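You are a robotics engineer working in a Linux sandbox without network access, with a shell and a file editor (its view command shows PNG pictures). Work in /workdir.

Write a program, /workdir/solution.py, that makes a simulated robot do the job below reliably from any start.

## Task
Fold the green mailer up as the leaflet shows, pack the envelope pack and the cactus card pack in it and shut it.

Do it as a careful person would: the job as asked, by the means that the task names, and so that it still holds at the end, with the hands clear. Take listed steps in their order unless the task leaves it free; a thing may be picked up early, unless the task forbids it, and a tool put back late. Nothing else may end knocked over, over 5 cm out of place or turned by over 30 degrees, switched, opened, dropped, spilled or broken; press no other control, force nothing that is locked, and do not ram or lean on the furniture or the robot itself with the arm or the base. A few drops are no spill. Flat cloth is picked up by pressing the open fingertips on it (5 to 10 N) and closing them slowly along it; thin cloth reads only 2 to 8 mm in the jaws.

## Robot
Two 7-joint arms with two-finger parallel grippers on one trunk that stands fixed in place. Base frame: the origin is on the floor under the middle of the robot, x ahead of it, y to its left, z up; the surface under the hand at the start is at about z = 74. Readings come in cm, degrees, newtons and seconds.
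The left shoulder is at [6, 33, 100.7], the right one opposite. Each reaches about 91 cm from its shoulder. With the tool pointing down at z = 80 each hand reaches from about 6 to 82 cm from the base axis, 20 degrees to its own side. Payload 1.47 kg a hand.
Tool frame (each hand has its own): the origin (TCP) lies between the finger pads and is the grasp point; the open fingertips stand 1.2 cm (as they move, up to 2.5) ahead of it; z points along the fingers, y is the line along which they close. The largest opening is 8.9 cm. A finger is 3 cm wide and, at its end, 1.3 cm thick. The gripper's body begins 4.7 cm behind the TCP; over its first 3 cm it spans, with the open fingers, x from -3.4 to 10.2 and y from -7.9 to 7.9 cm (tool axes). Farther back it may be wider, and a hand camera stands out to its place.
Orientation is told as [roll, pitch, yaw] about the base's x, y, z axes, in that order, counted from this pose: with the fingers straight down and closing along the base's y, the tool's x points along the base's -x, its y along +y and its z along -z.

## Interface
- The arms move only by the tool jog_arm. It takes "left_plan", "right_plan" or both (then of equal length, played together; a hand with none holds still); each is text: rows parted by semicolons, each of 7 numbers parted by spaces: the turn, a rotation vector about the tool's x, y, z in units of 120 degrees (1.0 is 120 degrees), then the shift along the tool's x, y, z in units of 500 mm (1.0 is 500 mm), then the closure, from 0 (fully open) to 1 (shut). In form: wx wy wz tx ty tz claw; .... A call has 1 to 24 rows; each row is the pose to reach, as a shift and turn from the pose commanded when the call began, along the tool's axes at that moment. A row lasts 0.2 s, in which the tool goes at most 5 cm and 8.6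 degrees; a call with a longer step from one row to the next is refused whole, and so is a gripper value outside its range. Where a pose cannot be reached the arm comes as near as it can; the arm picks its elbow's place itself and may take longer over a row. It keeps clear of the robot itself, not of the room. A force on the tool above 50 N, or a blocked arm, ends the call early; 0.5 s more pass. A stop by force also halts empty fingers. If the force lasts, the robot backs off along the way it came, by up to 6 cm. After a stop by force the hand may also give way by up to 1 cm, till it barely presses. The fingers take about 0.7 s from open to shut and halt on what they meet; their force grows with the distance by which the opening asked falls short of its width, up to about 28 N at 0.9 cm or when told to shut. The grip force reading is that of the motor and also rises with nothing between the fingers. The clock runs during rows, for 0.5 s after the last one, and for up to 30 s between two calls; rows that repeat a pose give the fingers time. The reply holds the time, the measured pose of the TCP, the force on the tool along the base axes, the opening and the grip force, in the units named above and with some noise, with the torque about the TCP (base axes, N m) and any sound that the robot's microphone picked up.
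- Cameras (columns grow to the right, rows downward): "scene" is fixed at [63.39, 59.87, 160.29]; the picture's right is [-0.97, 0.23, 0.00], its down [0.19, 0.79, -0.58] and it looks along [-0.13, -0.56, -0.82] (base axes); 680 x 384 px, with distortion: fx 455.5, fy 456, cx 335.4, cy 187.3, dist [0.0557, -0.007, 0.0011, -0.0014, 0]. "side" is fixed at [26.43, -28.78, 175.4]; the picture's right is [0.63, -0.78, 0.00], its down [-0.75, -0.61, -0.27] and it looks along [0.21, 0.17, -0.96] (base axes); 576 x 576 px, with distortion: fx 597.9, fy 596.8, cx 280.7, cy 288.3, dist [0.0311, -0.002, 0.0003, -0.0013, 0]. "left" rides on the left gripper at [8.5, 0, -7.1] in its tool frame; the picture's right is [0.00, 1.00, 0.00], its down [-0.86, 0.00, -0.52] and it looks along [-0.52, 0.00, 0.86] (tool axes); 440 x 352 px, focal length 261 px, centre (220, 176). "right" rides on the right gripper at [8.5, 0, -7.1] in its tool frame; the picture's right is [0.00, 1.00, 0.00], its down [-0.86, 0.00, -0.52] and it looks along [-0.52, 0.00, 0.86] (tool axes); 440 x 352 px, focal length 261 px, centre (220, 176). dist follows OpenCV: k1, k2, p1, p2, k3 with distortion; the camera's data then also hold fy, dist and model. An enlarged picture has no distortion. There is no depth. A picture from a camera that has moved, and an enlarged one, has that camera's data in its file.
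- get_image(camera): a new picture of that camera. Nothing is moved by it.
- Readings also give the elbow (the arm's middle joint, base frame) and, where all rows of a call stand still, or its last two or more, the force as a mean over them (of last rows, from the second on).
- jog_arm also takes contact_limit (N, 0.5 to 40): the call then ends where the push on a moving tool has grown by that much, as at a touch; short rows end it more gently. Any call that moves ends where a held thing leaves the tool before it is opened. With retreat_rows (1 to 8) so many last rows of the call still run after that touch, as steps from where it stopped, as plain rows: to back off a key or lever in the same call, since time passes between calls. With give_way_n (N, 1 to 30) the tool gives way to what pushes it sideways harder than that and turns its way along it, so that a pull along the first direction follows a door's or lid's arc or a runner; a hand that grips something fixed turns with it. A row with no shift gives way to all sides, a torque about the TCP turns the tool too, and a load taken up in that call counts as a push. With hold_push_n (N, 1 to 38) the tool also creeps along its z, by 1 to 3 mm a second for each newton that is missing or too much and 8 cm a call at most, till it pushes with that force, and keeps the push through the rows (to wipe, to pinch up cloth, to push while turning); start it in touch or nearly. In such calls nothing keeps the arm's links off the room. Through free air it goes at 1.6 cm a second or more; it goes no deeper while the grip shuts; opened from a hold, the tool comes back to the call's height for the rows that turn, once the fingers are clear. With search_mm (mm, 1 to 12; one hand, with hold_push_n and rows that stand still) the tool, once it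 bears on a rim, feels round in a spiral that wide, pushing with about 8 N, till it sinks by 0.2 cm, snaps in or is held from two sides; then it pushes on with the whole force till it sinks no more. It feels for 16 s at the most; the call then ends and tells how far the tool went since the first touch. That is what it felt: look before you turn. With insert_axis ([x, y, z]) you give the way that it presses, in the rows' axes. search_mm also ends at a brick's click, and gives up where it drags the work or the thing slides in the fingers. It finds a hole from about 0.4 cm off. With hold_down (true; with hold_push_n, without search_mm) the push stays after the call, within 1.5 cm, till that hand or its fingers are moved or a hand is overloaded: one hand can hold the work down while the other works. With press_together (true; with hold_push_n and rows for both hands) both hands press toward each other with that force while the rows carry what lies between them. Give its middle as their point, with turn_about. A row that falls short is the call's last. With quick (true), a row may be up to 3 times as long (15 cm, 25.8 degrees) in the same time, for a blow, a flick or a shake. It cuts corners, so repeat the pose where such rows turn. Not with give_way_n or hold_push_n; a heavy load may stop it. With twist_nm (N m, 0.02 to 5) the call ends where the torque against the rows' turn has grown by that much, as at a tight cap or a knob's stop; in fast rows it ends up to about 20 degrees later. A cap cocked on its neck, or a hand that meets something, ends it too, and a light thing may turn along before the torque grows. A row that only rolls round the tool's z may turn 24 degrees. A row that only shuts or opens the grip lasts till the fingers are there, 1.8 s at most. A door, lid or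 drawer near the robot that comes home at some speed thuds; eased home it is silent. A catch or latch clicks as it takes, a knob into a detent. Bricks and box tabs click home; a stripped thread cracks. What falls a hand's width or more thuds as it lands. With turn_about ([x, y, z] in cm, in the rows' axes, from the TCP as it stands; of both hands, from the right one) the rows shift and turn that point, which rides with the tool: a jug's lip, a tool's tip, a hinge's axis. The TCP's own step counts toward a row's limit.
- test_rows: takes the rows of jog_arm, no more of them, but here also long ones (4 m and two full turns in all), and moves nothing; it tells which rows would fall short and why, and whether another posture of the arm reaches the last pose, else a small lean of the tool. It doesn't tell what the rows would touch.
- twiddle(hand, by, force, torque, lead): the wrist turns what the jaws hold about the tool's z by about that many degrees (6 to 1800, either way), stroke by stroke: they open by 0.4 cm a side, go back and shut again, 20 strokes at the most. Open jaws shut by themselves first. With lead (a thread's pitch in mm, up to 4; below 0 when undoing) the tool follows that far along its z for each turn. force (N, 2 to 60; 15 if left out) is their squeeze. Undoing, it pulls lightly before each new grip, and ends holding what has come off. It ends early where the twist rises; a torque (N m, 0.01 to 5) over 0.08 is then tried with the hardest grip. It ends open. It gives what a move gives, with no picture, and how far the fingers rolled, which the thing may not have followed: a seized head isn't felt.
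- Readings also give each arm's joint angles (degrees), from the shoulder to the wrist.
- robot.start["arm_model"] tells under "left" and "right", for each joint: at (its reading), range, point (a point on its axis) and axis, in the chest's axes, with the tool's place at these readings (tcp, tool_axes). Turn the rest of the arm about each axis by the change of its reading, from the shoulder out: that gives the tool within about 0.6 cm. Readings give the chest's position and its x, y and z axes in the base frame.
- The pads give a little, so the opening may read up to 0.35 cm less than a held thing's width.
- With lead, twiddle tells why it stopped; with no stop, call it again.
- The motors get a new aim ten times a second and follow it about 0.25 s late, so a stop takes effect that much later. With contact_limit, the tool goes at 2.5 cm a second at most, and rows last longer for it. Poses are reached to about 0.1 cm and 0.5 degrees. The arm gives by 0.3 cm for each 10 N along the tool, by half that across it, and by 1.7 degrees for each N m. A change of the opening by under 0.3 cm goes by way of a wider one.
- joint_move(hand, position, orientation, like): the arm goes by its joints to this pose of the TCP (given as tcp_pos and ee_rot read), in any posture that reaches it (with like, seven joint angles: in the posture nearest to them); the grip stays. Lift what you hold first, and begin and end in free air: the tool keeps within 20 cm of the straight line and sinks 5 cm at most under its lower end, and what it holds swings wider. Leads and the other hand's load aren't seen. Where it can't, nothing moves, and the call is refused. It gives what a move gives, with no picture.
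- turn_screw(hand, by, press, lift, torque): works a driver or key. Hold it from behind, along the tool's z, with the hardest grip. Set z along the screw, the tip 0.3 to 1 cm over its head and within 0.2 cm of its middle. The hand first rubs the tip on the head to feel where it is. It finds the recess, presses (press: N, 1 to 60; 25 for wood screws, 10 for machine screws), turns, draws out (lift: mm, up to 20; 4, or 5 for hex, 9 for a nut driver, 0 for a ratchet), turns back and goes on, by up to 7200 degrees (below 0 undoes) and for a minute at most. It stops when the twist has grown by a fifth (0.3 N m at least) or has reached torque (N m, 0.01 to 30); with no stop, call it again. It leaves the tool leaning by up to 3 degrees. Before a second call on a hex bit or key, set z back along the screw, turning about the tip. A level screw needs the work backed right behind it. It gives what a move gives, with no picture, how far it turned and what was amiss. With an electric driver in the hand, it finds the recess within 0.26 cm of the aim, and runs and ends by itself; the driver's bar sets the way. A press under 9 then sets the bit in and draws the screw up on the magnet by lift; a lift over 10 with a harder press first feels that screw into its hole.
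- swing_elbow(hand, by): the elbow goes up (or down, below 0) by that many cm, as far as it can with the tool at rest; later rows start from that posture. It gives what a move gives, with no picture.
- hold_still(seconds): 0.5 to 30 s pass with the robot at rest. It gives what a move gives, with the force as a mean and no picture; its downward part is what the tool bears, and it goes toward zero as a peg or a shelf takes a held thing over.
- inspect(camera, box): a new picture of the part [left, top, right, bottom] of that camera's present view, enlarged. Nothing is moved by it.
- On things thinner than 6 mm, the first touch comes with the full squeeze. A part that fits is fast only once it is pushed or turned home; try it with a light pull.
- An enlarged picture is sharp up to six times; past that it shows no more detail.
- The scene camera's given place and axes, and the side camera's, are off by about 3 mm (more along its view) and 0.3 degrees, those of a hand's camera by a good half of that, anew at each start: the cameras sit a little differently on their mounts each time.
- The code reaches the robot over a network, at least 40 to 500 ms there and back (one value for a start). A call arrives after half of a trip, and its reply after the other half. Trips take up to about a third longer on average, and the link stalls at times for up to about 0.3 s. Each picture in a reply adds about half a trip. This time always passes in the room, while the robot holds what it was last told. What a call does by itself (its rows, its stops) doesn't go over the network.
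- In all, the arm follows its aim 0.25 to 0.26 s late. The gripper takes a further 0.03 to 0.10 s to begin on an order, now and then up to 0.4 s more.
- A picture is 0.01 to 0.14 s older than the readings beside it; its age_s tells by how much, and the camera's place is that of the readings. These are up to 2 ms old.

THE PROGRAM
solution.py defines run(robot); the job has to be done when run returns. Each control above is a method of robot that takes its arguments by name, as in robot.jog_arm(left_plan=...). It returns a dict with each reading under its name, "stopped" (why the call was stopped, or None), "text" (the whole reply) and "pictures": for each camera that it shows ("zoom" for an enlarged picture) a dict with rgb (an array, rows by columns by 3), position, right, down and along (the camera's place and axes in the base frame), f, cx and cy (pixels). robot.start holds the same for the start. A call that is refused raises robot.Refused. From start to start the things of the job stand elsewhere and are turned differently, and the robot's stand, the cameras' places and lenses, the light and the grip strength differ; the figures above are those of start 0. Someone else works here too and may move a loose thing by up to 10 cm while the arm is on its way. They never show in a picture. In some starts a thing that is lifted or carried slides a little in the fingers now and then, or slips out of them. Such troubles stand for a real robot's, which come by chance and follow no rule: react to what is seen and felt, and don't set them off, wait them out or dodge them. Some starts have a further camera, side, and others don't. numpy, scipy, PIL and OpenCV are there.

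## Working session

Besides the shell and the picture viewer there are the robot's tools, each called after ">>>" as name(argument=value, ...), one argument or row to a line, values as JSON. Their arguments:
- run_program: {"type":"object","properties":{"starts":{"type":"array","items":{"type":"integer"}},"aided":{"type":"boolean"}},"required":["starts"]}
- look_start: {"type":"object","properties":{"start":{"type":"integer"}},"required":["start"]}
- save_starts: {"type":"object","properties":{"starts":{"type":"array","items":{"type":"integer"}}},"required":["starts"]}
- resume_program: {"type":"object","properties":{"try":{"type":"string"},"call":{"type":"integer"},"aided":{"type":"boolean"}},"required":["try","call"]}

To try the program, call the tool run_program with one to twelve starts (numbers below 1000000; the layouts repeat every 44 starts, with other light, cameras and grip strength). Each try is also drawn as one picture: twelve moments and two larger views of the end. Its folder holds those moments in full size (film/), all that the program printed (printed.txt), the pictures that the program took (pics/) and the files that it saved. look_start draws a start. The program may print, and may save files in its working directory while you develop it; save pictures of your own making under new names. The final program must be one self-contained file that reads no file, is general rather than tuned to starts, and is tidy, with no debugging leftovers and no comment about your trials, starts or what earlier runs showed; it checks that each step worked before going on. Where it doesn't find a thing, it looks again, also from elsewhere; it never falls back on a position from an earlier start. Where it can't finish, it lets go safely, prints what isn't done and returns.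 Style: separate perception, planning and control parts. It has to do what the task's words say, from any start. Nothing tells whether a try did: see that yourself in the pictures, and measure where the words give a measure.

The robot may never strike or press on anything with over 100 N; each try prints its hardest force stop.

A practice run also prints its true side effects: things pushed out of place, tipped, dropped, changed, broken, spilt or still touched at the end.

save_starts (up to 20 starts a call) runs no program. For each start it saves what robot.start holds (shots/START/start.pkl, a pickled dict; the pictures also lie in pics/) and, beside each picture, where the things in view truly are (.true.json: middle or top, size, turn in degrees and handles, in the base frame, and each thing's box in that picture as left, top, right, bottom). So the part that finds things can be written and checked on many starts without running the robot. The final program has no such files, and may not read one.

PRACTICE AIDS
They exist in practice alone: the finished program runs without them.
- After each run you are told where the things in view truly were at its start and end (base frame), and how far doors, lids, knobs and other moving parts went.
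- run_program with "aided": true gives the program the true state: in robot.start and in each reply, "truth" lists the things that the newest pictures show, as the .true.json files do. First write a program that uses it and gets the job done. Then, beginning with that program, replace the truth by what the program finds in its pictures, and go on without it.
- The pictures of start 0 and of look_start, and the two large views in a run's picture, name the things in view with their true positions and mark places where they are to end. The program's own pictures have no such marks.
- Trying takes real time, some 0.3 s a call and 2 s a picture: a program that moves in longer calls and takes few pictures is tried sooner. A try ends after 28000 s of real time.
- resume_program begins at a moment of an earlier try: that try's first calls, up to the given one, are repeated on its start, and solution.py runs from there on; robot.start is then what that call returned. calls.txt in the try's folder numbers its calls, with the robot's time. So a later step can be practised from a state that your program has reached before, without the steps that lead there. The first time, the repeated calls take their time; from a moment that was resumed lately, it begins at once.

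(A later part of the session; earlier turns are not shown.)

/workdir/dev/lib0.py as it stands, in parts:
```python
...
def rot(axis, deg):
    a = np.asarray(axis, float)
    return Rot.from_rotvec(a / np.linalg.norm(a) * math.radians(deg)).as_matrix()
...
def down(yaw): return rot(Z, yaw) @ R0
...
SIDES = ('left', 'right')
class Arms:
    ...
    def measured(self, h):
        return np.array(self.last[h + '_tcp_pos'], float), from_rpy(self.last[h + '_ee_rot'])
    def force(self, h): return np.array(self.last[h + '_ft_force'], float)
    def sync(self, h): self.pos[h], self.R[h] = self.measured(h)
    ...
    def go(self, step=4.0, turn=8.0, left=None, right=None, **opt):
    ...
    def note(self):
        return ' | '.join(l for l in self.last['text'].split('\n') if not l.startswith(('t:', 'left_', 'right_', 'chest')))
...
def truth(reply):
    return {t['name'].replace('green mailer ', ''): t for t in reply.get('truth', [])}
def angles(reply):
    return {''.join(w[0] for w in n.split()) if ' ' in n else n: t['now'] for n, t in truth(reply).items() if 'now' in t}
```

View /workdir/v/a.png

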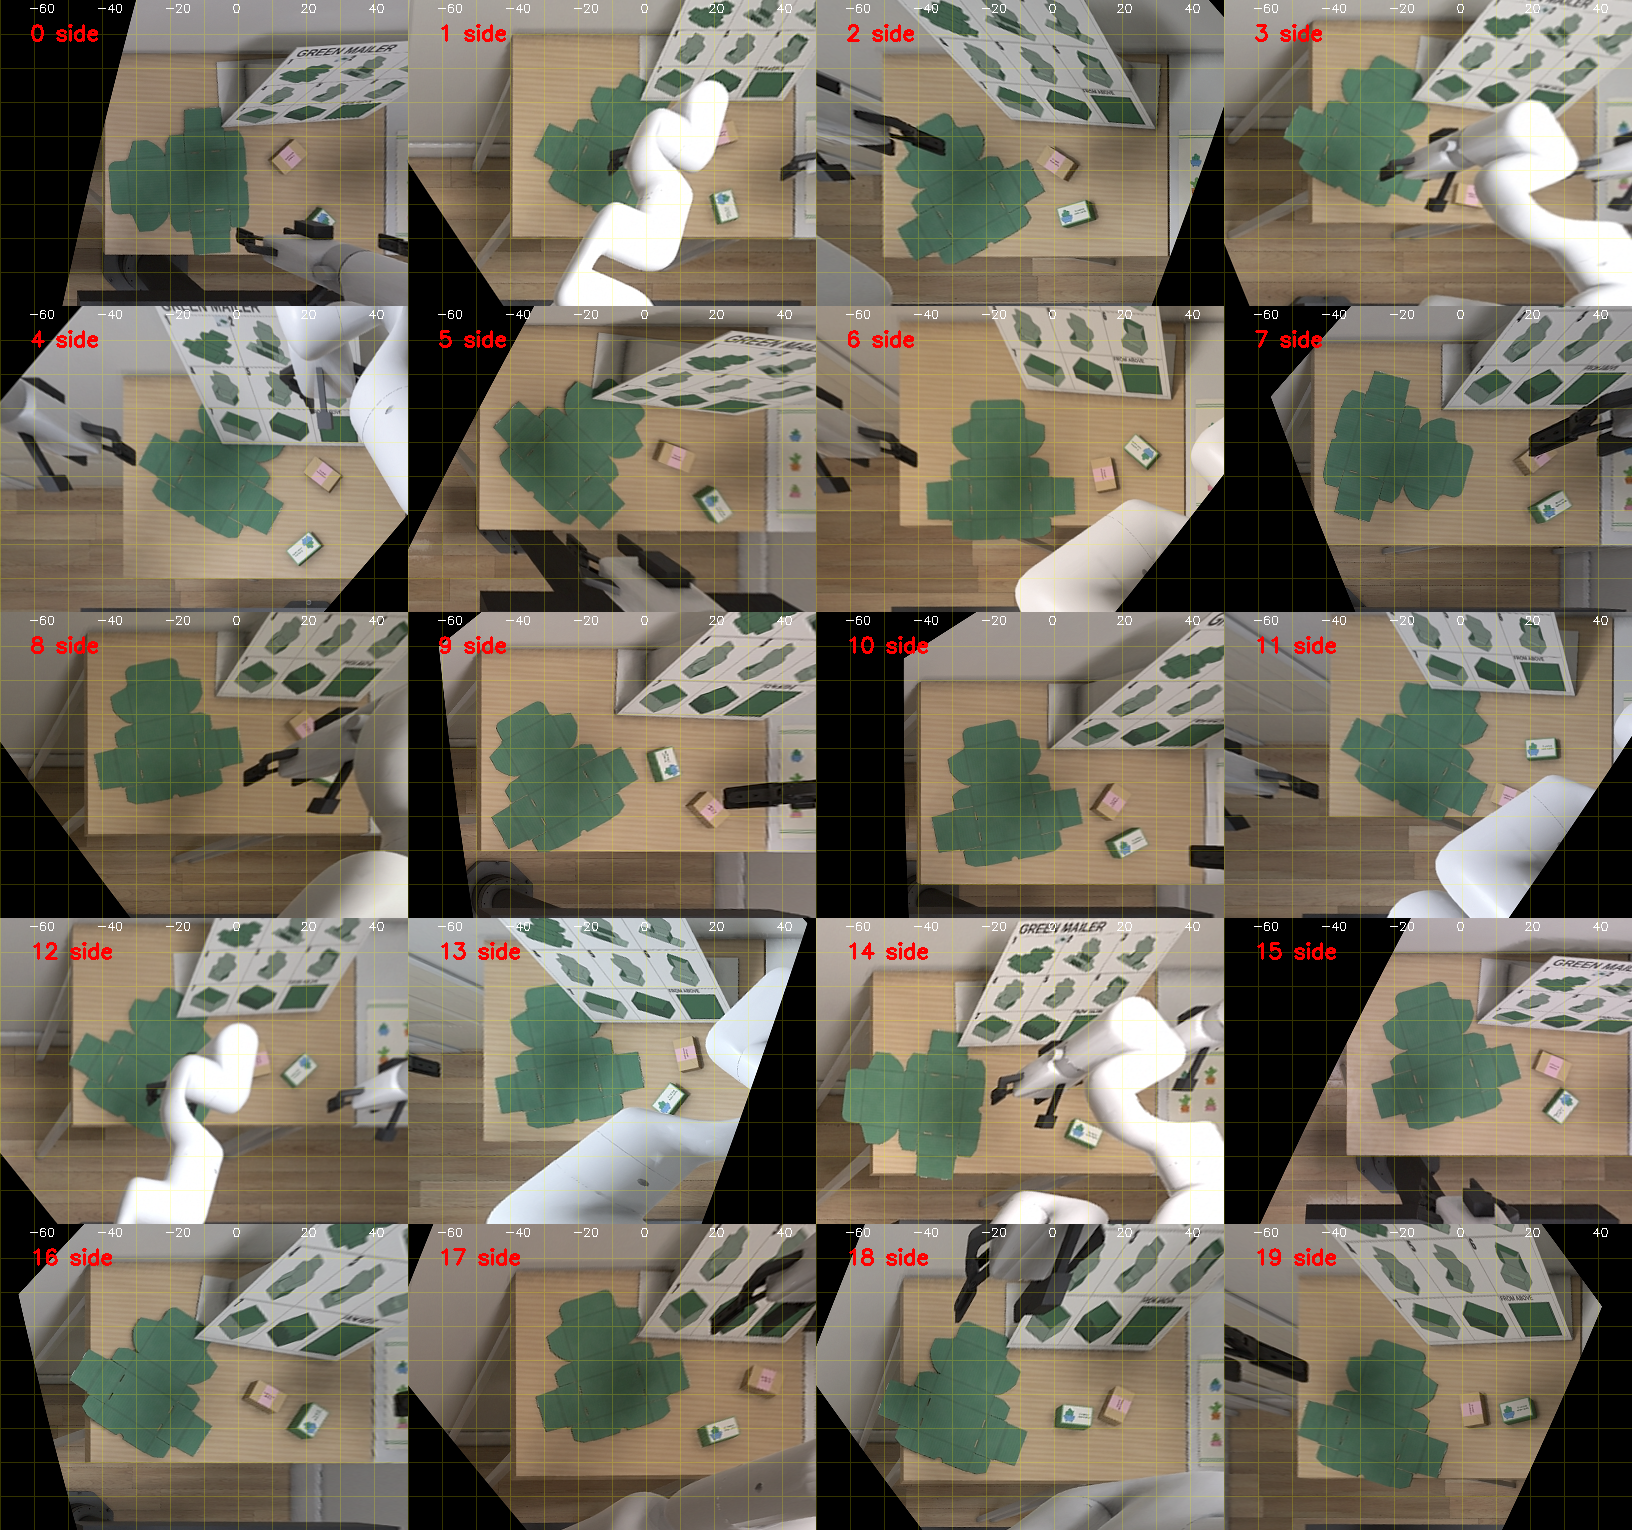

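```bash
cd /workdir; cat > dev/lib1.py <<'E'
TIP=2.35
class Frame:
    def __init__(s,o,yaw): s.o=np.array(o,float); s.yaw=yaw; s.R=rot(Z,yaw)
    def p(s,u,v=None,w=None):
        a=np.array(u if v is None else (u,v,w),float); return s.o+s.R@a
    def inv(s,p): return s.R.T@(np.asarray(p)-s.o)
    def tool(s,tip,cam,lean=0,lean_dir=None,claw=1,ahead=TIP):
        """cam: box-frame azimuth of the tool's x; the hand leans by lean toward azimuth lean_dir"""
        R=down(cam+180)
        if lean:
            d=cam if lean_dir is None else lean_dir
            R=rot(rot(Z,d+90)@X,lean)@R
        R=s.R@R
        return (s.p(tip)-ahead*R[:,2],R,claw)
def true_frame(r):
    T=truth(r); m=T['green mailer']
    yaw=m['yaw']
    if 'front wall' in T and 'back wall' in T:
        d=np.array(T['back wall']['pivot'])-np.array(T['front wall']['pivot'])
    return Frame([m['centre'][0],m['centre'][1],74.0],yaw)
def peek(A,tag='',cam='side'):
    r=A.robot.get_image(camera=cam); T=truth(r); m=T.get('green mailer',{})
    print('   ',tag,m.get('centre'),m.get('yaw'),m.get('tilt'),' '.join('%s=%.0f'%kv for kv in angles(r).items() if abs(kv[1])>.9))
    return r
def brief(A,B,tag,hands=SIDES):
    s='%s t=%.1f'%(tag,A.last['t'])
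    for h in hands:
        p,R=A.measured(h); F=np.array(A.last.get(h+'_mean force',A.force(h)))
        s+=' %s tip%s d%s F%s'%(h[0].upper(),B.inv(p+TIP*R[:,2]),B.R.T@(p-A.pos[h]),B.R.T@F)
    print(s,' | '.join(x for x in A.note().split(' | ') if 'joints allow' not in x))
E
cat > dev/e2.py <<'E'
def run(robot):
    A=Arms(robot); B=true_frame(robot.start)
    A.go(left=[B.tool((0,-13.5,26),-90)],right=[(A.pos['right'],down(-90),1)]); brief(A,B,'a')
    A.go(left=[B.tool((-3,-15,3),-90)],right=[B.tool((5,3,20),0,25,45)]); brief(A,B,'b')
    A.go(right=[B.tool((5,3,2),0,25,45)]); brief(A,B,'c')
    A.go(right=[B.tool((5,3,-1),0,25,45)],contact_limit=5,step=.25); brief(A,B,'touch')
    A.go(left=[B.tool((-3,-15,-1),-90)],contact_limit=2,step=.25); brief(A,B,'touch')
    A.go(left=[(None,)]*3); brief(A,B,'still')
    z=B.inv(A.measured('left')[0])[2]-TIP
    A.go(left=[B.tool((-3,-15,z+.05),-90)]*3); brief(A,B,'still')
    for v in (-13.6,-13.4,-13.3,-13.2,-13.1):
        A.go(left=[B.tool((-3,v,z+.05),-90)]*3); brief(A,B,'push')
    peek(A)
    for w,v in ((.3,-13.05),(.6,-13),(1.2,-12.8),(2,-12.2),(2.5,-11),(3,-9),(3.5,-7.5)):
        A.go(left=[B.tool((-3,v,z+w),-90)]*3,step=.3); brief(A,B,'lift'); peek(A)
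    A.go(left=[B.tool((-3,-14,3.5),-90)]*3,step=1); brief(A,B,'back'); peek(A)
    robot.hold_still(seconds=10); peek(A)
E
cat dev/lib0.py dev/lib1.py dev/e2.py > solution.py
```

```text
(no output)
```

>>> run_program(
  starts=[10],
  aided=true,
)

```text
start 10: the program ran to its end; ended at 49 s after 32 calls; force stops 0; side effects: mailer is still touched; picture: runs/005_start10/film.png
truly, at the start (base frame, cm): green mailer middle [43.7, 13.9, 74.1], turned -79.0 degrees; envelope pack middle [49.0, -15.3, 74.8], turned -35.0 degrees; green mailer inside top [44.1, 14.0, 74.2], turned -79.0 degrees; cactus card pack middle [37.1, -19.8, 74.9], turned -63.0 degrees; mailer leaflet middle [73.9, -19.0, 87.3], turned -90.0 degrees; green mailer front wall middle [35.1, 12.1, 74.1], turned to 0.0 degrees (shut 90.0, open 0.0); green mailer right inner wall middle [47.4, -4.3, 74.1], turned to 0.0 degrees (shut 90.0, open 0.0); green mailer left front ear middle [32.9, 23.4, 74.1], turned to -0.0 degrees (shut 90.0, open 0.0); green mailer right front ear middle [37.5, 0.9, 74.1], turned to -0.0 degrees (shut 90.0, open 0.0); green mailer left outer wall middle [41.3, 25.7, 74.1], turned to -0.0 degrees (shut 90.0, open 0.0); green mailer right outer wall middle [46.1, 2.0, 74.1], turned to -0.0 degrees (shut 90.0, open 0.0); green mailer right wall top middle [46.8, -1.1, 74.1], turned to 0.0 degrees (shut 90.0, open 0.0); green mailer back wall middle [52.4, 15.6, 74.1], turned to -0.0 degrees (shut 90.0, open 0.0); green mailer left wall top middle [40.6, 28.9, 74.1], turned to 0.0 degrees (shut 90.0, open 0.0); green mailer left back ear middle [49.9, 26.8, 74.1], turned to 0.0 degrees (shut 90.0, open 0.0); green mailer left inner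 wall middle [40.0, 32.0, 74.1], turned to 0.0 degrees (shut 90.0, open 0.0)
truly, at the end (base frame, cm): green mailer middle [43.9, 13.9, 74.1], turned -79.0 degrees; envelope pack middle [49.0, -15.3, 74.8], turned -35.0 degrees; green mailer inside top [44.3, 14.0, 74.2], turned -79.0 degrees; cactus card pack middle [37.1, -19.8, 74.9], turned -63.0 degrees; green mailer right outer wall middle [46.2, 2.1, 74.1], turned to 0.0 degrees (shut 90.0, open 0.0); green mailer back wall middle [52.6, 15.7, 74.1], turned to 0.0 degrees (shut 90.0, open 0.0); green mailer right back ear middle [54.6, 4.4, 74.1], turned to 0.0 degrees (shut 90.0, open 0.0); green mailer front wall middle [35.2, 12.2, 74.1], turned to 0.0 degrees (shut 90.0, open 0.0); green mailer right wall top middle [46.9, -1.1, 74.1], turned to -0.0 degrees (shut 90.0, open 0.0); green mailer left front ear middle [33.2, 23.5, 74.1], turned to 0.0 degrees (shut 90.0, open 0.0); green mailer right inner wall middle [47.5, -4.2, 74.1], turned to -0.0 degrees (shut 90.0, open 0.0); green mailer right front ear middle [37.6, 1.1, 74.1], turned to 0.0 degrees (shut 90.0, open 0.0); green mailer right lid wing middle [63.4, 7.1, 74.1], turned to 0.0 degrees (shut 90.0, open 0.0); green mailer lid middle [61.2, 17.3, 74.1], turned to -0.0 degrees (shut 90.0, open 0.0); green mailer left outer wall middle [41.6, 25.8, 74.1], turned to 0.0 degrees (shut 90.0, open 0.0); green mailer left back ear middle [50.2, 26.8, 74.1], turned to 0.0 degrees (shut 90.0, open 0.0)
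truly, parts that move: green mailer front wall turns from 90 (shut) to 0 (open) degrees: 0 at the start, 0 to 0 on the way, 0 at the end; green mailer right inner wall turns from 90 (shut) to 0 (open) degrees: 0 at the start, 0 to 0 on the way, 0 at the end; green mailer left front ear turns from 90 (shut) to 0 (open) degrees: -0 at the start, -0 to -0 on the way, -0 at the end; green mailer right front ear turns from 90 (shut) to 0 (open) degrees: -0 at the start, -0 to -0 on the way, -0 at the end; green mailer left outer wall turns from 90 (shut) to 0 (open) degrees: -0 at the start, -0 to -0 on the way, 0 at the end; green mailer right outer wall turns from 90 (shut) to 0 (open) degrees: -0 at the start, -0 to -0 on the way, 0 at the end; green mailer right wall top turns from 90 (shut) to 0 (open) degrees: 0 at the start, 0 to 0 on the way, -0 at the end; green mailer back wall turns from 90 (shut) to 0 (open) degrees: -0 at the start, -0 to -0 on the way, -0 at the end
e tool got
still t=16.6 L tip[ -2.99 -14.95   0.09] d[0.01 0.01 0.  ] F[-0.03  0.08  0.43] R tip[4.77 3.06 0.92] d[ 0.01 -0.01  0.02] F[-0.35  0.13  0.67] 
still t=17.7 L tip[ -2.99 -14.95   0.09] d[ 0.02  0.04 -0.05] F[ 0.14 -0.2   0.16] R tip[4.77 3.05 0.92] d[ 0.01 -0.01  0.02] F[-0.22 -0.11  1.09] 
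push t=18.9 L tip[ -2.92 -13.67   0.06] d[ 0.09 -0.08 -0.08] F[-0.36  0.17  0.02] R tip[4.77 3.06 0.92] d[ 0.01 -0.    0.02] F[ 0.1  -0.28  0.76] 
push t=20.0 L tip[ -3.12 -13.45   0.15] d[-0.11 -0.05  0.01] F[-0.   -0.16 -0.23] R tip[4.77 3.06 0.92] d[ 0.01 -0.    0.02] F[-0.19 -0.1   0.71] 
push t=21.2 L tip[ -3.11 -13.35   0.15] d[-0.1  -0.05  0.01] F[ 0.15  0.04 -0.19] R tip[4.77 3.06 0.92] d[ 0.01 -0.    0.02] F[ 0.06 -0.43  1.22] 
push t=22.3 L tip[ -3.08 -13.15   0.08] d[-0.08  0.05 -0.06] F[-0.04 -0.67  0.13] R tip[4.77 3.08 0.92] d[0.01 0.02 0.02] F[0.2  0.14 0.86] 
push t=23.5 L tip[ -3.03 -13.13   0.17] d[-0.02 -0.03  0.03] F[-0.1  -0.92  0.18] R tip[4.77 3.06 0.92] d[ 0.01 -0.    0.02] F[-0.2   0.55  0.8 ] 
     [43.9, 13.9, 74.1] -79.0 0 
lift t=24.7 L tip[ -3.01 -13.21   0.38] d[-0.01 -0.16 -0.01] F[-0.02  0.19 -0.11] R tip[4.77 3.06 0.92] d[ 0.01 -0.    0.02] F[0.12 0.31 0.6 ] 
     [43.9, 13.9, 74.1] -79.0 0 
lift t=26.2 L tip[ -2.93 -13.04   0.6 ] d[ 0.08 -0.04 -0.09] F[-0.09 -0.15 -0.18] R tip[4.77 3.06 0.92] d[ 0.01 -0.    0.02] F[0.06 0.25 0.5 ] 
     [43.9, 13.9, 74.1] -79.0 0 
lift t=27.8 L tip[ -2.95 -12.79   1.38] d[0.05 0.01 0.09] F[ 0.08  0.   -0.4 ] R tip[4.77 3.06 0.92] d[ 0.01 -0.    0.02] F[0.07 0.06 0.55] 
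     [43.9, 13.9, 74.1] -79.0 0 
lift t=29.6 L tip[ -2.88 -12.18   2.08] d[ 0.13  0.01 -0.01] F[ 0.26  0.09 -0.03] R tip[4.76 3.06 0.92] d[0.   0.   0.02] F[-0.34  0.06  0.55] 
     [43.9, 13.9, 74.1] -79.0 0 
lift t=31.6 L tip[ -2.86 -11.03   2.61] d[ 0.15 -0.03  0.02] F[-0.29  0.33 -0.06] R tip[4.76 3.06 0.92] d[0.   0.   0.02] F[0.05 0.32 1.04] 
     [43.9, 13.9, 74.1] -79.0 0 
lift t=34.1 L tip[-3.05 -9.08  3.07] d[-0.04 -0.09 -0.02] F[-0.46  0.06  0.19] R tip[4.76 3.06 0.92] d[0.   0.   0.02] F[-0.05  0.1   0.79] 
     [43.9, 13.9, 74.1] -79.0 0 
lift t=36.3 L tip[-3.01 -7.63  3.63] d[-0.   -0.14  0.04] F[0.1  0.29 0.16] R tip[4.77 3.06 0.92] d[ 0.01 -0.    0.02] F[ 0.25 -0.14  0.62] 
     [43.9, 13.9, 74.1] -79.0 0 
back t=38.8 L tip[ -2.96 -14.08   3.51] d[ 0.05 -0.09  0.01] F[0.15 0.1  0.02] R tip[4.77 3.06 0.92] d[ 0.01 -0.    0.02] F[0.34 0.19 0.87] 
     [43.9, 13.9, 74.1] -79.0 0 
     [43.9, 13.9, 74.1] -79.0 0
```

```bash
cd /workdir; cat $(ls -d runs/* | tail -1)/printed.txt
```

```text
a t=3.0 L tip[ -0.04 -13.51  25.92] d[-0.03 -0.01 -0.08] F[ 0.45 -0.29 -0.5 ] R tip[41.53  2.02 24.27] d[-0.02  0.02 -0.11] F[-0.27 -0.35 -0.2 ] 
b t=8.6 L tip[ -3.03 -14.96   2.9 ] d[-0.02  0.04 -0.1 ] F[-0.26  0.25  0.9 ] R tip[ 4.89  3.03 19.73] d[-0.12  0.02 -0.27] F[ 0.49  0.92 -0.7 ] 
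c t=10.3 L tip[ -3.02 -14.99   2.89] d[-0.02  0.01 -0.11] F[ 0.04 -0.31 -0.2 ] R tip[4.82 2.83 1.92] d[-0.19 -0.17 -0.08] F[0.49 0.41 0.3 ] 
touch t=12.3 L tip[ -3.03 -15.     2.89] d[-0.02  0.   -0.11] F[-0.82 -0.04  0.2 ] R tip[4.76 3.07 0.9 ] d[0. 0. 0.] F[-0.02 -0.1   2.1 ] stopped in row 7 (right hand): the force on the tool changed by as much as was asked; the commanded pose now lies on the row's line, as far along as the tool got
touch t=15.4 L tip[ -3.   -14.96   0.09] d[0. 0. 0.] F[-0.71  0.04  1.  ] R tip[4.77 3.06 0.91] d[ 0.01 -0.01  0.01] F[-0.66 -0.79  0.9 ] stopped in row 13 (left hand): the force on the tool changed by as much as was asked; the commanded pose now lies on the row's line, as far along as the tool got
still t=16.6 L tip[ -2.99 -14.95   0.09] d[0.01 0.01 0.  ] F[-0.03  0.08  0.43] R tip[4.77 3.06 0.92] d[ 0.01 -0.01  0.02] F[-0.35  0.13  0.67] 
still t=17.7 L tip[ -2.99 -14.95   0.09] d[ 0.02  0.04 -0.05] F[ 0.14 -0.2   0.16] R tip[4.77 3.05 0.92] d[ 0.01 -0.01  0.02] F[-0.22 -0.11  1.09] 
push t=18.9 L tip[ -2.92 -13.67   0.06] d[ 0.09 -0.08 -0.08] F[-0.36  0.17  0.02] R tip[4.77 3.06 0.92] d[ 0.01 -0.    0.02] F[ 0.1  -0.28  0.76] 
push t=20.0 L tip[ -3.12 -13.45   0.15] d[-0.11 -0.05  0.01] F[-0.   -0.16 -0.23] R tip[4.77 3.06 0.92] d[ 0.01 -0.    0.02] F[-0.19 -0.1   0.71] 
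push t=21.2 L tip[ -3.11 -13.35   0.15] d[-0.1  -0.05  0.01] F[ 0.15  0.04 -0.19] R tip[4.77 3.06 0.92] d[ 0.01 -0.    0.02] F[ 0.06 -0.43  1.22] 
push t=22.3 L tip[ -3.08 -13.15   0.08] d[-0.08  0.05 -0.06] F[-0.04 -0.67  0.13] R tip[4.77 3.08 0.92] d[0.01 0.02 0.02] F[0.2  0.14 0.86] 
push t=23.5 L tip[ -3.03 -13.13   0.17] d[-0.02 -0.03  0.03] F[-0.1  -0.92  0.18] R tip[4.77 3.06 0.92] d[ 0.01 -0.    0.02] F[-0.2   0.55  0.8 ] 
     [43.9, 13.9, 74.1] -79.0 0 
lift t=24.7 L tip[ -3.01 -13.21   0.38] d[-0.01 -0.16 -0.01] F[-0.02  0.19 -0.11] R tip[4.77 3.06 0.92] d[ 0.01 -0.    0.02] F[0.12 0.31 0.6 ] 
     [43.9, 13.9, 74.1] -79.0 0 
lift t=26.2 L tip[ -2.93 -13.04   0.6 ] d[ 0.08 -0.04 -0.09] F[-0.09 -0.15 -0.18] R tip[4.77 3.06 0.92] d[ 0.01 -0.    0.02] F[0.06 0.25 0.5 ] 
     [43.9, 13.9, 74.1] -79.0 0 
lift t=27.8 L tip[ -2.95 -12.79   1.38] d[0.05 0.01 0.09] F[ 0.08  0.   -0.4 ] R tip[4.77 3.06 0.92] d[ 0.01 -0.    0.02] F[0.07 0.06 0.55] 
     [43.9, 13.9, 74.1] -79.0 0 
lift t=29.6 L tip[ -2.88 -12.18   2.08] d[ 0.13  0.01 -0.01] F[ 0.26  0.09 -0.03] R tip[4.76 3.06 0.92] d[0.   0.   0.02] F[-0.34  0.06  0.55] 
     [43.9, 13.9, 74.1] -79.0 0 
lift t=31.6 L tip[ -2.86 -11.03   2.61] d[ 0.15 -0.03  0.02] F[-0.29  0.33 -0.06] R tip[4.76 3.06 0.92] d[0.   0.   0.02] F[0.05 0.32 1.04] 
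     [43.9, 13.9, 74.1] -79.0 0 
lift t=34.1 L tip[-3.05 -9.08  3.07] d[-0.04 -0.09 -0.02] F[-0.46  0.06  0.19] R tip[4.76 3.06 0.92] d[0.   0.   0.02] F[-0.05  0.1   0.79] 
     [43.9, 13.9, 74.1] -79.0 0 
lift t=36.3 L tip[-3.01 -7.63  3.63] d[-0.   -0.14  0.04] F[0.1  0.29 0.16] R tip[4.77 3.06 0.92] d[ 0.01 -0.    0.02] F[ 0.25 -0.14  0.62] 
     [43.9, 13.9, 74.1] -79.0 0 
back t=38.8 L tip[ -2.96 -14.08   3.51] d[ 0.05 -0.09  0.01] F[0.15 0.1  0.02] R tip[4.77 3.06 0.92] d[ 0.01 -0.    0.02] F[0.34 0.19 0.87] 
     [43.9, 13.9, 74.1] -79.0 0 
     [43.9, 13.9, 74.1] -79.0 0 
```

```bash
cd /workdir; cat >> dev/lib1.py <<'E'
def state(A):
    T=truth(A.last); m=T.get('green mailer',{})
    return '%s %s %s '%(m.get('centre'),m.get('yaw'),m.get('tilt'))+' '.join('%s=%.0f'%kv for kv in angles(A.last).items() if abs(kv[1])>.9)
def brief(A,B,tag,hands=SIDES):
    s='%s t=%.1f'%(tag,A.last['t'])
    for h in hands:
        p,R=A.measured(h); F=np.array(A.last.get(h+'_mean force',A.force(h)))
        s+=' %s%s F%s'%(h[0].upper(),B.inv(p+TIP*R[:,2]),(B.R.T@F).round(1))
    print(s,state(A),' | '.join(x[:110] for x in A.note().split(' | ') if 'joints allow' not in x))
E
cat > dev/e2.py <<'E'
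def run(robot):
    A=Arms(robot); B=true_frame(robot.start)
    A.go(left=[B.tool((0,-13.5,26),-90)],right=[(A.pos['right'],down(-90),1)])
    A.go(left=[B.tool((-3,-15,1),-90)],right=[B.tool((5,3,20),0,25,45)])
    A.go(right=[B.tool((5,3,1.3),0,25,45)]); brief(A,B,'c')
    A.go(right=[(None,)]*6,hold_push_n=12,hold_down=True); brief(A,B,'hold'); A.sync('right')
    A.go(left=[B.tool((-3,-14,-1),-90)],contact_limit=2,step=.25); brief(A,B,'touch')
    z=B.inv(A.measured('left')[0])[2]-TIP-.05
    A.go(left=[B.tool((-3,-14,z),-90),B.tool((-3,-12.5,z),-90)],contact_limit=4,step=.1); brief(A,B,'edge')
    v0=B.inv(A.measured('left')[0])[1]+.15
    A.go(left=[B.tool((-3,v0,z),-90)]*3); brief(A,B,'pre')
    arc=lambda a:B.tool((-3,v0+6*(1-math.cos(math.radians(a)))+a*.01,z+6*math.sin(math.radians(a))),-90)
    for aa in ((1,2,3,4,5,5,5),(8,11,14,17,20,20,20)):
        A.go(left=[arc(a) for a in aa]); brief(A,B,'arc')
    peek(A)
    for w,v in ((1,-12.2),(2,-11),(3,-9),(3.5,-7.4)):
        A.go(left=[B.tool((-3,v,z+w),-90)]*3,step=.5); brief(A,B,'lift')
    peek(A)
    A.go(left=[B.tool((-3,-14,3.5),-90)]*3,step=1); brief(A,B,'back'); peek(A)
    A.last=robot.hold_still(seconds=10); brief(A,B,'wait'); peek(A)
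E
cat dev/lib0.py dev/lib1.py dev/e2.py > solution.py
```

```text
(no output)
```

>>> run_program(
  starts=[10],
  aided=true,
)

```text
start 10: the program ran to its end; ended at 42 s after 20 calls; force stops 0; side effects: mailer is still touched; picture: runs/006_start10/film.png
truly, at the start (base frame, cm): green mailer middle [43.7, 13.9, 74.1], turned -79.0 degrees; envelope pack middle [49.0, -15.3, 74.8], turned -35.0 degrees; green mailer inside top [44.1, 14.0, 74.2], turned -79.0 degrees; cactus card pack middle [37.1, -19.8, 74.9], turned -63.0 degrees; mailer leaflet middle [73.9, -19.0, 87.3], turned -90.0 degrees; green mailer front wall middle [35.1, 12.1, 74.1], turned to 0.0 degrees (shut 90.0, open 0.0); green mailer right inner wall middle [47.4, -4.3, 74.1], turned to 0.0 degrees (shut 90.0, open 0.0); green mailer left front ear middle [32.9, 23.4, 74.1], turned to -0.0 degrees (shut 90.0, open 0.0); green mailer right front ear middle [37.5, 0.9, 74.1], turned to -0.0 degrees (shut 90.0, open 0.0); green mailer left outer wall middle [41.3, 25.7, 74.1], turned to -0.0 degrees (shut 90.0, open 0.0); green mailer right outer wall middle [46.1, 2.0, 74.1], turned to -0.0 degrees (shut 90.0, open 0.0); green mailer right wall top middle [46.8, -1.1, 74.1], turned to 0.0 degrees (shut 90.0, open 0.0); green mailer back wall middle [52.4, 15.6, 74.1], turned to -0.0 degrees (shut 90.0, open 0.0); green mailer left wall top middle [40.6, 28.9, 74.1], turned to 0.0 degrees (shut 90.0, open 0.0); green mailer left back ear middle [49.9, 26.8, 74.1], turned to 0.0 degrees (shut 90.0, open 0.0); green mailer left inner wall middle [40.0, 32.0, 74.1], turned to 0.0 degrees (shut 90.0, open 0.0)
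truly, at the end (base frame, cm): green mailer middle [43.7, 14.1, 74.1], turned -79.0 degrees; envelope pack middle [49.0, -15.3, 74.8], turned -35.0 degrees; green mailer inside top [44.1, 14.1, 74.2], turned -79.0 degrees; cactus card pack middle [37.1, -19.8, 74.9], turned -63.0 degrees; green mailer back wall middle [52.4, 15.8, 74.1], turned to 0.0 degrees (shut 90.0, open 0.0); green mailer right outer wall middle [46.1, 2.2, 74.1], turned to 0.0 degrees (shut 90.0, open 0.0); green mailer front wall middle [35.0, 12.3, 74.1], turned to 0.0 degrees (shut 90.0, open 0.0); green mailer right back ear middle [54.5, 4.6, 74.1], turned to 0.0 degrees (shut 90.0, open 0.0); green mailer right wall top middle [46.7, -1.0, 74.1], turned to -0.0 degrees (shut 90.0, open 0.0); green mailer left front ear middle [32.9, 23.5, 74.1], turned to -0.0 degrees (shut 90.0, open 0.0); green mailer right front ear middle [37.4, 1.1, 74.1], turned to 0.0 degrees (shut 90.0, open 0.0); green mailer right inner wall middle [47.4, -4.1, 74.1], turned to -0.0 degrees (shut 90.0, open 0.0); green mailer lid middle [60.9, 17.6, 74.1], turned to -0.0 degrees (shut 90.0, open 0.0); green mailer right lid wing middle [63.2, 7.3, 74.1], turned to 0.0 degrees (shut 90.0, open 0.0); green mailer left outer wall middle [41.3, 25.9, 74.1], turned to 0.0 degrees (shut 90.0, open 0.0); green mailer left back ear middle [49.9, 27.0, 74.1], turned to 0.0 degrees (shut 90.0, open 0.0)
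truly, parts that move: green mailer front wall turns from 90 (shut) to 0 (open) degrees: 0 at the start, 0 to 0 on the way, 0 at the end; green mailer right inner wall turns from 90 (shut) to 0 (open) degrees: 0 at the start, 0 to 0 on the way, 0 at the end; green mailer left front ear turns from 90 (shut) to 0 (open) degrees: -0 at the start, -0 to -0 on the way, -0 at the end; green mailer right front ear turns from 90 (shut) to 0 (open) degrees: -0 at the start, -0 to -0 on the way, -0 at the end; green mailer left outer wall turns from 90 (shut) to 0 (open) degrees: -0 at the start, -0 to -0 on the way, -0 at the end; green mailer right outer wall turns from 90 (shut) to 0 (open) degrees: -0 at the start, -0 to -0 on the way, -0 at the end; green mailer right wall top turns from 90 (shut) to 0 (open) degrees: 0 at the start, 0 to 0 on the way, 0 at the end; green mailer back wall turns from 90 (shut) to 0 (open) degrees: -0 at the start, -0 to -0 on the way, -0 at the end
c t=10.8 L[ -3.04 -15.     0.85] F[ 0.  -0.3 -0.2] R[4.82 2.97 1.3 ] F[0.5 0.6 0.6] [43.7, 13.9, 74.1] -79.0 0  
hold t=12.5 L[ -3.04 -15.02   0.86] F[0.  0.1 0. ] R[4.43 2.88 0.73] F[ 2.9 -0.3  8.2] [43.7, 14.0, 74.1] -79.0 0  
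touch t=14.2 L[ -3.05 -14.55  -0.02] F[-0.1  0.2 -0.6] R[4.43 2.88 0.73] F[ 3.6 -1.  11.5] [43.7, 14.0, 74.1] -79.0 0  stopped in row 6 (left hand): the force on the tool changed by as much as was asked; the commanded pose now li
edge t=16.4 L[ -2.81 -14.12   0.13] F[-0.9 -0.5 -0.2] R[4.41 2.87 0.73] F[ 3.6  0.3 11.1] [43.7, 14.0, 74.1] -79.0 0  stopped in row 8 (left hand): the force on the tool changed by as much as was asked; the commanded pose now li
pre t=17.5 L[ -2.92 -13.95   0.1 ] F[ 0.9 -3.4  7.1] R[4.41 2.87 0.74] F[ 3.9  0.4 11.3] [43.7, 14.0, 74.1] -79.0 0  
arc t=19.5 L[ -3.29 -13.83   0.38] F[ 0.3 -0.1 -0.1] R[4.4  2.87 0.74] F[ 3.9 -0.1 11.3] [43.7, 14.0, 74.1] -79.0 0  
arc t=21.4 L[ -3.17 -13.31   2.18] F[-0.1 -0.1 -0. ] R[4.39 2.87 0.74] F[ 3.6 -0.1 11.2] [43.7, 14.0, 74.1] -79.0 0  
     [43.7, 14.0, 74.1] -79.0 0 
lift t=23.3 L[ -3.07 -12.19   0.9 ] F[0.1 0.1 0.2] R[4.39 2.87 0.74] F[ 3.5 -0.  11.4] [43.7, 14.0, 74.1] -79.0 0  
lift t=25.0 L[ -2.98 -10.8    1.92] F[ 0.   0.2 -0.1] R[4.37 2.87 0.74] F[ 3.4  0.3 11. ] [43.7, 14.0, 74.1] -79.0 0  
lift t=27.0 L[-3.11 -9.    2.93] F[-0.1  0.1  0.2] R[4.42 2.74 0.82] F[ 3.4  0.4 11.2] [43.7, 14.0, 74.1] -79.0 0  
lift t=28.7 L[-3.15 -7.4   3.4 ] F[ 0.3  0.2 -0.1] R[4.42 2.74 0.82] F[ 3.3  0.7 11.2] [43.7, 14.0, 74.1] -79.0 0  
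     [43.7, 14.0, 74.1] -79.0 0 
back t=31.1 L[ -3.17 -13.85   3.56] F[-0.2  0.1  0.1] R[4.41 2.74 0.82] F[ 3.2  0.3 11. ] [43.7, 14.0, 74.1] -79.0 0  
     [43.7, 14.0, 74.1] -79.0 0 
wait t=41.8 L[ -3.18 -13.85   3.56] F[-0.  0. -0.] R[4.38 2.73 0.82] F[ 2.9  0.4 10.9] [43.7, 14.1, 74.1] -79.0 0  
     [43.7, 14.1, 74.1] -79.0 0
```

```bash
cd /workdir; head -5 $(ls -d runs/* | tail -1)/printed.txt
```

```text
c t=10.8 L[ -3.04 -15.     0.85] F[ 0.  -0.3 -0.2] R[4.82 2.97 1.3 ] F[0.5 0.6 0.6] [43.7, 13.9, 74.1] -79.0 0  
hold t=12.5 L[ -3.04 -15.02   0.86] F[0.  0.1 0. ] R[4.43 2.88 0.73] F[ 2.9 -0.3  8.2] [43.7, 14.0, 74.1] -79.0 0  
touch t=14.2 L[ -3.05 -14.55  -0.02] F[-0.1  0.2 -0.6] R[4.43 2.88 0.73] F[ 3.6 -1.  11.5] [43.7, 14.0, 74.1] -79.0 0  stopped in row 6 (left hand): the force on the tool changed by as much as was asked; the commanded pose now li
edge t=16.4 L[ -2.81 -14.12   0.13] F[-0.9 -0.5 -0.2] R[4.41 2.87 0.73] F[ 3.6  0.3 11.1] [43.7, 14.0, 74.1] -79.0 0  stopped in row 8 (left hand): the force on the tool changed by as much as was asked; the commanded pose now li
pre t=17.5 L[ -2.92 -13.95   0.1 ] F[ 0.9 -3.4  7.1] R[4.41 2.87 0.74] F[ 3.9  0.4 11.3] [43.7, 14.0, 74.1] -79.0 0  
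```

```bash
cd /workdir; cat > dev/e3.py <<'E'
def run(robot):
    A=Arms(robot); t0=time.time()
    h='left'; P=np.array([40,15,85.]); R=down(0)
    def go(tag,d,n=1,**k):
        A.go(left=[(P+np.array(d),R,1)]*n,**k); p,Rm=A.measured(h)
        print(tag,d,'err',p-A.pos[h],Rot.from_matrix(Rm@R.T).as_rotvec(degrees=True),A.last['left_joint angles'],'%.1f %.1f'%(A.last['t'],time.time()-t0))
    go('first',[0,0,0]); go('same',[0,0,0],3); go('same',[0,0,0],8)
    for i in range(1,7): go('step',[round(.05*i,2),0,0])
    for i in range(1,5): go('step',[.3,0,round(-.1*i,2)])
    for i in range(3):
        go('far',[3,0,0]); go('home',[0,0,0])
    for i in range(2):
        go('far',[0,0,3]); go('home',[0,0,0])
    for i in range(2):
        go('far',[0,0,3],step=.2); go('home',[0,0,0],step=.2)
    for i in range(2):
        go('far',[0,0,3],5); go('home',[0,0,0],5)
    robot.get_image(camera='left'); print(time.time()-t0)
    robot.inspect(camera='left',box=[0,0,220,176]); print(time.time()-t0)
E
cat dev/lib0.py dev/lib1.py dev/e3.py > solution.py
```

```text
(no output)
```

>>> run_program(
  starts=[10],
  aided=true,
)

```text
start 10: the program ran to its end; ended at 41 s after 33 calls; force stops 0; side effects: none; picture: runs/007_start10/film.png
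truly, at the start (base frame, cm): green mailer middle [43.7, 13.9, 74.1], turned -79.0 degrees; envelope pack middle [49.0, -15.3, 74.8], turned -35.0 degrees; green mailer inside top [44.1, 14.0, 74.2], turned -79.0 degrees; cactus card pack middle [37.1, -19.8, 74.9], turned -63.0 degrees; mailer leaflet middle [73.9, -19.0, 87.3], turned -90.0 degrees; green mailer front wall middle [35.1, 12.1, 74.1], turned to 0.0 degrees (shut 90.0, open 0.0); green mailer right inner wall middle [47.4, -4.3, 74.1], turned to 0.0 degrees (shut 90.0, open 0.0); green mailer left front ear middle [32.9, 23.4, 74.1], turned to -0.0 degrees (shut 90.0, open 0.0); green mailer right front ear middle [37.5, 0.9, 74.1], turned to -0.0 degrees (shut 90.0, open 0.0); green mailer left outer wall middle [41.3, 25.7, 74.1], turned to -0.0 degrees (shut 90.0, open 0.0); green mailer right outer wall middle [46.1, 2.0, 74.1], turned to -0.0 degrees (shut 90.0, open 0.0); green mailer right wall top middle [46.8, -1.1, 74.1], turned to 0.0 degrees (shut 90.0, open 0.0); green mailer back wall middle [52.4, 15.6, 74.1], turned to -0.0 degrees (shut 90.0, open 0.0); green mailer left wall top middle [40.6, 28.9, 74.1], turned to 0.0 degrees (shut 90.0, open 0.0); green mailer left back ear middle [49.9, 26.8, 74.1], turned to 0.0 degrees (shut 90.0, open 0.0); green mailer left inner wall middle [40.0, 32.0, 74.1], turned to 0.0 degrees (shut 90.0, open 0.0)
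truly, at the end (base frame, cm): green mailer middle [43.7, 13.9, 74.1], turned -79.0 degrees; envelope pack middle [49.0, -15.3, 74.8], turned -35.0 degrees; green mailer inside top [44.1, 14.0, 74.2], turned -79.0 degrees; cactus card pack middle [37.1, -19.8, 74.9], turned -63.0 degrees; green mailer front wall middle [35.1, 12.1, 74.1], turned to 0.0 degrees (shut 90.0, open 0.0); green mailer left outer wall middle [41.3, 25.7, 74.1], turned to -0.0 degrees (shut 90.0, open 0.0); green mailer left front ear middle [32.9, 23.4, 74.1], turned to -0.0 degrees (shut 90.0, open 0.0); green mailer back wall middle [52.4, 15.6, 74.1], turned to -0.0 degrees (shut 90.0, open 0.0); green mailer left wall top middle [40.6, 28.9, 74.1], turned to 0.0 degrees (shut 90.0, open 0.0); green mailer right outer wall middle [46.1, 2.0, 74.1], turned to -0.0 degrees (shut 90.0, open 0.0); green mailer right front ear middle [37.5, 0.9, 74.1], turned to -0.0 degrees (shut 90.0, open 0.0); green mailer left back ear middle [49.9, 26.8, 74.1], turned to 0.0 degrees (shut 90.0, open 0.0); green mailer left inner wall middle [40.0, 32.0, 74.1], turned to 0.0 degrees (shut 90.0, open 0.0); green mailer right wall top middle [46.8, -1.1, 74.1], turned to 0.0 degrees (shut 90.0, open 0.0); green mailer right back ear middle [54.5, 4.4, 74.1], turned to 0.0 degrees (shut 90.0, open 0.0); green mailer right inner wall middle [47.4, -4.3, 74.1], turned to 0.0 degrees (shut 90.0, open 0.0)
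truly, parts that move: green mailer front wall turns from 90 (shut) to 0 (open) degrees: 0 at the start, 0 to 0 on the way, 0 at the end; green mailer right inner wall turns from 90 (shut) to 0 (open) degrees: 0 at the start, 0 to 0 on the way, 0 at the end; green mailer left front ear turns from 90 (shut) to 0 (open) degrees: -0 at the start, -0 to -0 on the way, -0 at the end; green mailer right front ear turns from 90 (shut) to 0 (open) degrees: -0 at the start, -0 to -0 on the way, -0 at the end; green mailer left outer wall turns from 90 (shut) to 0 (open) degrees: -0 at the start, -0 to -0 on the way, -0 at the end; green mailer right outer wall turns from 90 (shut) to 0 (open) degrees: -0 at the start, -0 to -0 on the way, -0 at the end; green mailer right wall top turns from 90 (shut) to 0 (open) degrees: 0 at the start, 0 to 0 on the way, 0 at the end; green mailer back wall turns from 90 (shut) to 0 (open) degrees: -0 at the start, -0 to -0 on the way, -0 at the end
-0.1] err [-0.05  0.01 -0.13] [ 0.   0.  -0.1] [59.0, -5.4, -31.4, 143.8, -4.3, 40.9, -149.1] 10.4 6.2
step [0.3, 0, -0.2] err [ 0.1   0.09 -0.05] [ 0.   0.  -0.1] [59.0, -5.2, -31.4, 143.8, -4.1, 40.7, -149.3] 11.2 6.9
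step [0.3, 0, -0.3] err [ 0.11 -0.08 -0.05] [ 0.   0.  -0.1] [59.0, -5.0, -31.4, 143.8, -4.0, 40.5, -149.4] 11.9 7.2
step [0.3, 0, -0.4] err [ 0.11 -0.08  0.06] [ 0.   0.  -0.1] [59.0, -5.0, -31.4, 143.8, -4.0, 40.5, -149.3] 12.7 7.6
far [3, 0, 0] err [ 0.11  0.13 -0.11] [ 0.   0.1 -0.1] [58.3, -0.4, -32.4, 138.7, -0.3, 41.7, -154.0] 13.4 8.1
home [0, 0, 0] err [0.13 0.01 0.03] [-0.  -0.2 -0.1] [58.4, -6.2, -30.8, 144.1, -4.9, 41.2, -148.6] 14.2 8.7
far [3, 0, 0] err [0.2  0.09 0.02] [0.  0.1 0. ] [57.7, -0.5, -32.1, 138.6, -0.4, 42.0, -154.2] 14.9 9.2
home [0, 0, 0] err [-0.04  0.11  0.13] [-0.  -0.2 -0.1] [58.0, -6.4, -30.2, 144.3, -5.0, 41.2, -148.4] 15.7 9.6
far [3, 0, 0] err [ 0.02  0.07 -0.01] [0. 0. 0.] [57.4, -0.8, -31.6, 138.8, -0.5, 41.9, -153.9] 16.4 10.3
home [0, 0, 0] err [-0.04 -0.05 -0.02] [ 0.  -0.3  0. ] [57.6, -6.5, -29.8, 144.5, -5.0, 41.1, -148.4] 17.2 10.7
far [0, 0, 3] err [-0.02  0.1  -0.01] [ 0.  -0.2  0. ] [60.3, -10.8, -32.2, 142.3, -7.8, 47.0, -146.1] 17.9 11.2
home [0, 0, 0] err [0.   0.08 0.08] [-0.  -0.1 -0.1] [60.6, -6.5, -33.0, 144.1, -5.4, 41.6, -148.3] 18.7 11.7
far [0, 0, 3] err [-0.18  0.22  0.08] [-0.1 -0.2 -0.1] [59.7, -11.2, -31.8, 142.7, -8.0, 47.0, -146.2] 19.4 12.1
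home [0, 0, 0] err [-0.15  0.03  0.05] [-0.  -0.1 -0.1] [60.1, -6.7, -32.4, 144.5, -5.5, 41.3, -148.1] 20.3 12.6
far [0, 0, 3] err [-0.01  0.05  0.04] [-0.  -0.1 -0.1] [59.5, -10.4, -31.2, 142.1, -7.4, 47.1, -146.4] 23.9 14.2
home [0, 0, 0] err [-0.04 -0.03  0.12] [-0.  -0.1 -0.1] [59.7, -6.4, -31.8, 144.1, -5.1, 41.4, -148.2] 27.4 16.6
far [0, 0, 3] err [-0.07 -0.05  0.01] [-0.  -0.2 -0.1] [58.9, -10.4, -30.7, 142.1, -7.2, 47.0, -146.6] 31.0 18.7
home [0, 0, 0] err [ 0.01 -0.04  0.04] [-0.  -0.1 -0.1] [59.1, -6.1, -31.3, 144.1, -4.8, 41.2, -148.5] 34.5 21.0
far [0, 0, 3] err [ 0.02 -0.02  0.12] [-0.  -0.1 -0.1] [58.4, -10.2, -30.3, 142.0, -7.0, 47.0, -146.8] 36.1 22.0
home [0, 0, 0] err [ 0.05 -0.05  0.13] [-0.  -0.1 -0.1] [58.6, -6.3, -30.8, 144.1, -4.9, 41.4, -148.4] 37.6 23.2
far [0, 0, 3] err [ 0.1   0.08 -0.07] [-0.  -0.1 -0.1] [57.9, -10.4, -29.8, 142.2, -7.1, 47.0, -146.8] 39.2 24.1
home [0, 0, 0] err [ 0.1   0.15 -0.06] [-0.  -0.1 -0.1] [58.1, -6.1, -30.5, 144.1, -4.7, 41.2, -148.8] 40.7 24.9
25.281940460205078
25.59999179840088
```

```bash
cd /workdir; head -8 $(ls -d runs/* | tail -1)/printed.txt
```

```text
first [0, 0, 0] err [-0.13  0.07 -0.14] [-0.  -0.1 -0.1] [59.0, -6.3, -31.3, 144.5, -5.0, 40.9, -148.4] 1.9 1.0
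same [0, 0, 0] err [-0.15  0.08 -0.18] [ 0.   0.  -0.1] [59.0, -6.3, -31.2, 144.6, -5.0, 40.9, -148.4] 3.0 1.6
same [0, 0, 0] err [-0.14  0.08 -0.18] [ 0.   0.  -0.1] [59.0, -6.3, -31.2, 144.6, -5.0, 40.9, -148.4] 5.2 2.6
step [0.05, 0, 0] err [ 0.02 -0.05 -0.16] [ 0.   0.  -0.1] [59.0, -6.0, -31.2, 144.3, -4.7, 40.9, -148.6] 5.9 3.5
step [0.1, 0, 0] err [-0.17 -0.01 -0.14] [-0.  -0.1 -0.1] [59.0, -6.2, -31.2, 144.2, -4.9, 41.1, -148.5] 6.7 4.0
step [0.15, 0, 0] err [-0.09  0.06 -0.12] [ 0.   0.  -0.1] [59.0, -6.0, -31.3, 144.0, -4.7, 41.1, -148.7] 7.4 4.5
step [0.2, 0, 0] err [ 0.   -0.01  0.01] [ 0.   0.  -0.1] [59.0, -5.8, -31.3, 143.9, -4.6, 41.1, -148.9] 8.2 4.9
step [0.25, 0, 0] err [-0.06 -0.02  0.02] [ 0.   0.  -0.1] [59.0, -5.8, -31.3, 143.9, -4.6, 41.1, -148.8] 8.9 5.3
```

```bash
cd /workdir; cat > dev/e2.py <<'E'
def run(robot):
    A=Arms(robot); B=true_frame(robot.start)
    A.go(left=[B.tool((0,-13.5,26),-90)],right=[(A.pos['right'],down(-90),1)])
    A.go(left=[B.tool((-3,-15,1),-90)],right=[B.tool((3,2,20),0,25,45)])
    A.go(right=[B.tool((3,2,1.3),0,25,45)])
    A.go(right=[(None,)]*6,hold_push_n=14,hold_down=True); brief(A,B,'hold'); A.sync('right')
    for over in (.3,.5):
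        v0=-13.4+over; z=-.1
        A.go(left=[B.tool((-3,-14.5,3),-90),B.tool((-3,-14.5,.5),-90)])
        arc=lambda a:B.tool((-3,v0+6*(1-math.cos(math.radians(a))),z+6*math.sin(math.radians(a))),-90)
        A.go(left=[B.tool((-3,-14,z),-90),B.tool((-3,-13.6,z),-90),B.tool((-3,v0,z),-90)]+[arc(a) for a in (0,2,4,7,10,14,18,22,26,30,30,30)]); brief(A,B,'arc')
        if angles(A.last).get('fw',0)>10: break
    peek(A)
    A.go(left=[B.tool((-3,-12.3,1.0),-90)]*3,step=.5); brief(A,B,'slide')
    for ang in (45,60,75,90,105,120,135):
        a=math.radians(ang); r=3.5
        if ang<=90: P=B.tool((-3,-5.9-r*math.cos(a)-1.5-.1,r*math.sin(a)-0*1),-90) if ang>80 else B.tool((-3,-5.9-6*math.cos(a)-1.5-.1,2.5),-90)
        else: P=B.tool((-3,-5.9-4*math.cos(a)-1.5-.1,4*math.sin(a)),-90)
        A.go(left=[P]*3,step=1); brief(A,B,'fold %d'%ang)
        A.go(left=[B.tool((-3,-13.5,2.0),-90)]*3,step=1.5); brief(A,B,'  back')
    peek(A)
    A.last=robot.hold_still(seconds=10); brief(A,B,'wait'); peek(A)
E
cat dev/lib0.py dev/lib1.py dev/e2.py > solution.py
```

```text
(no output)
```

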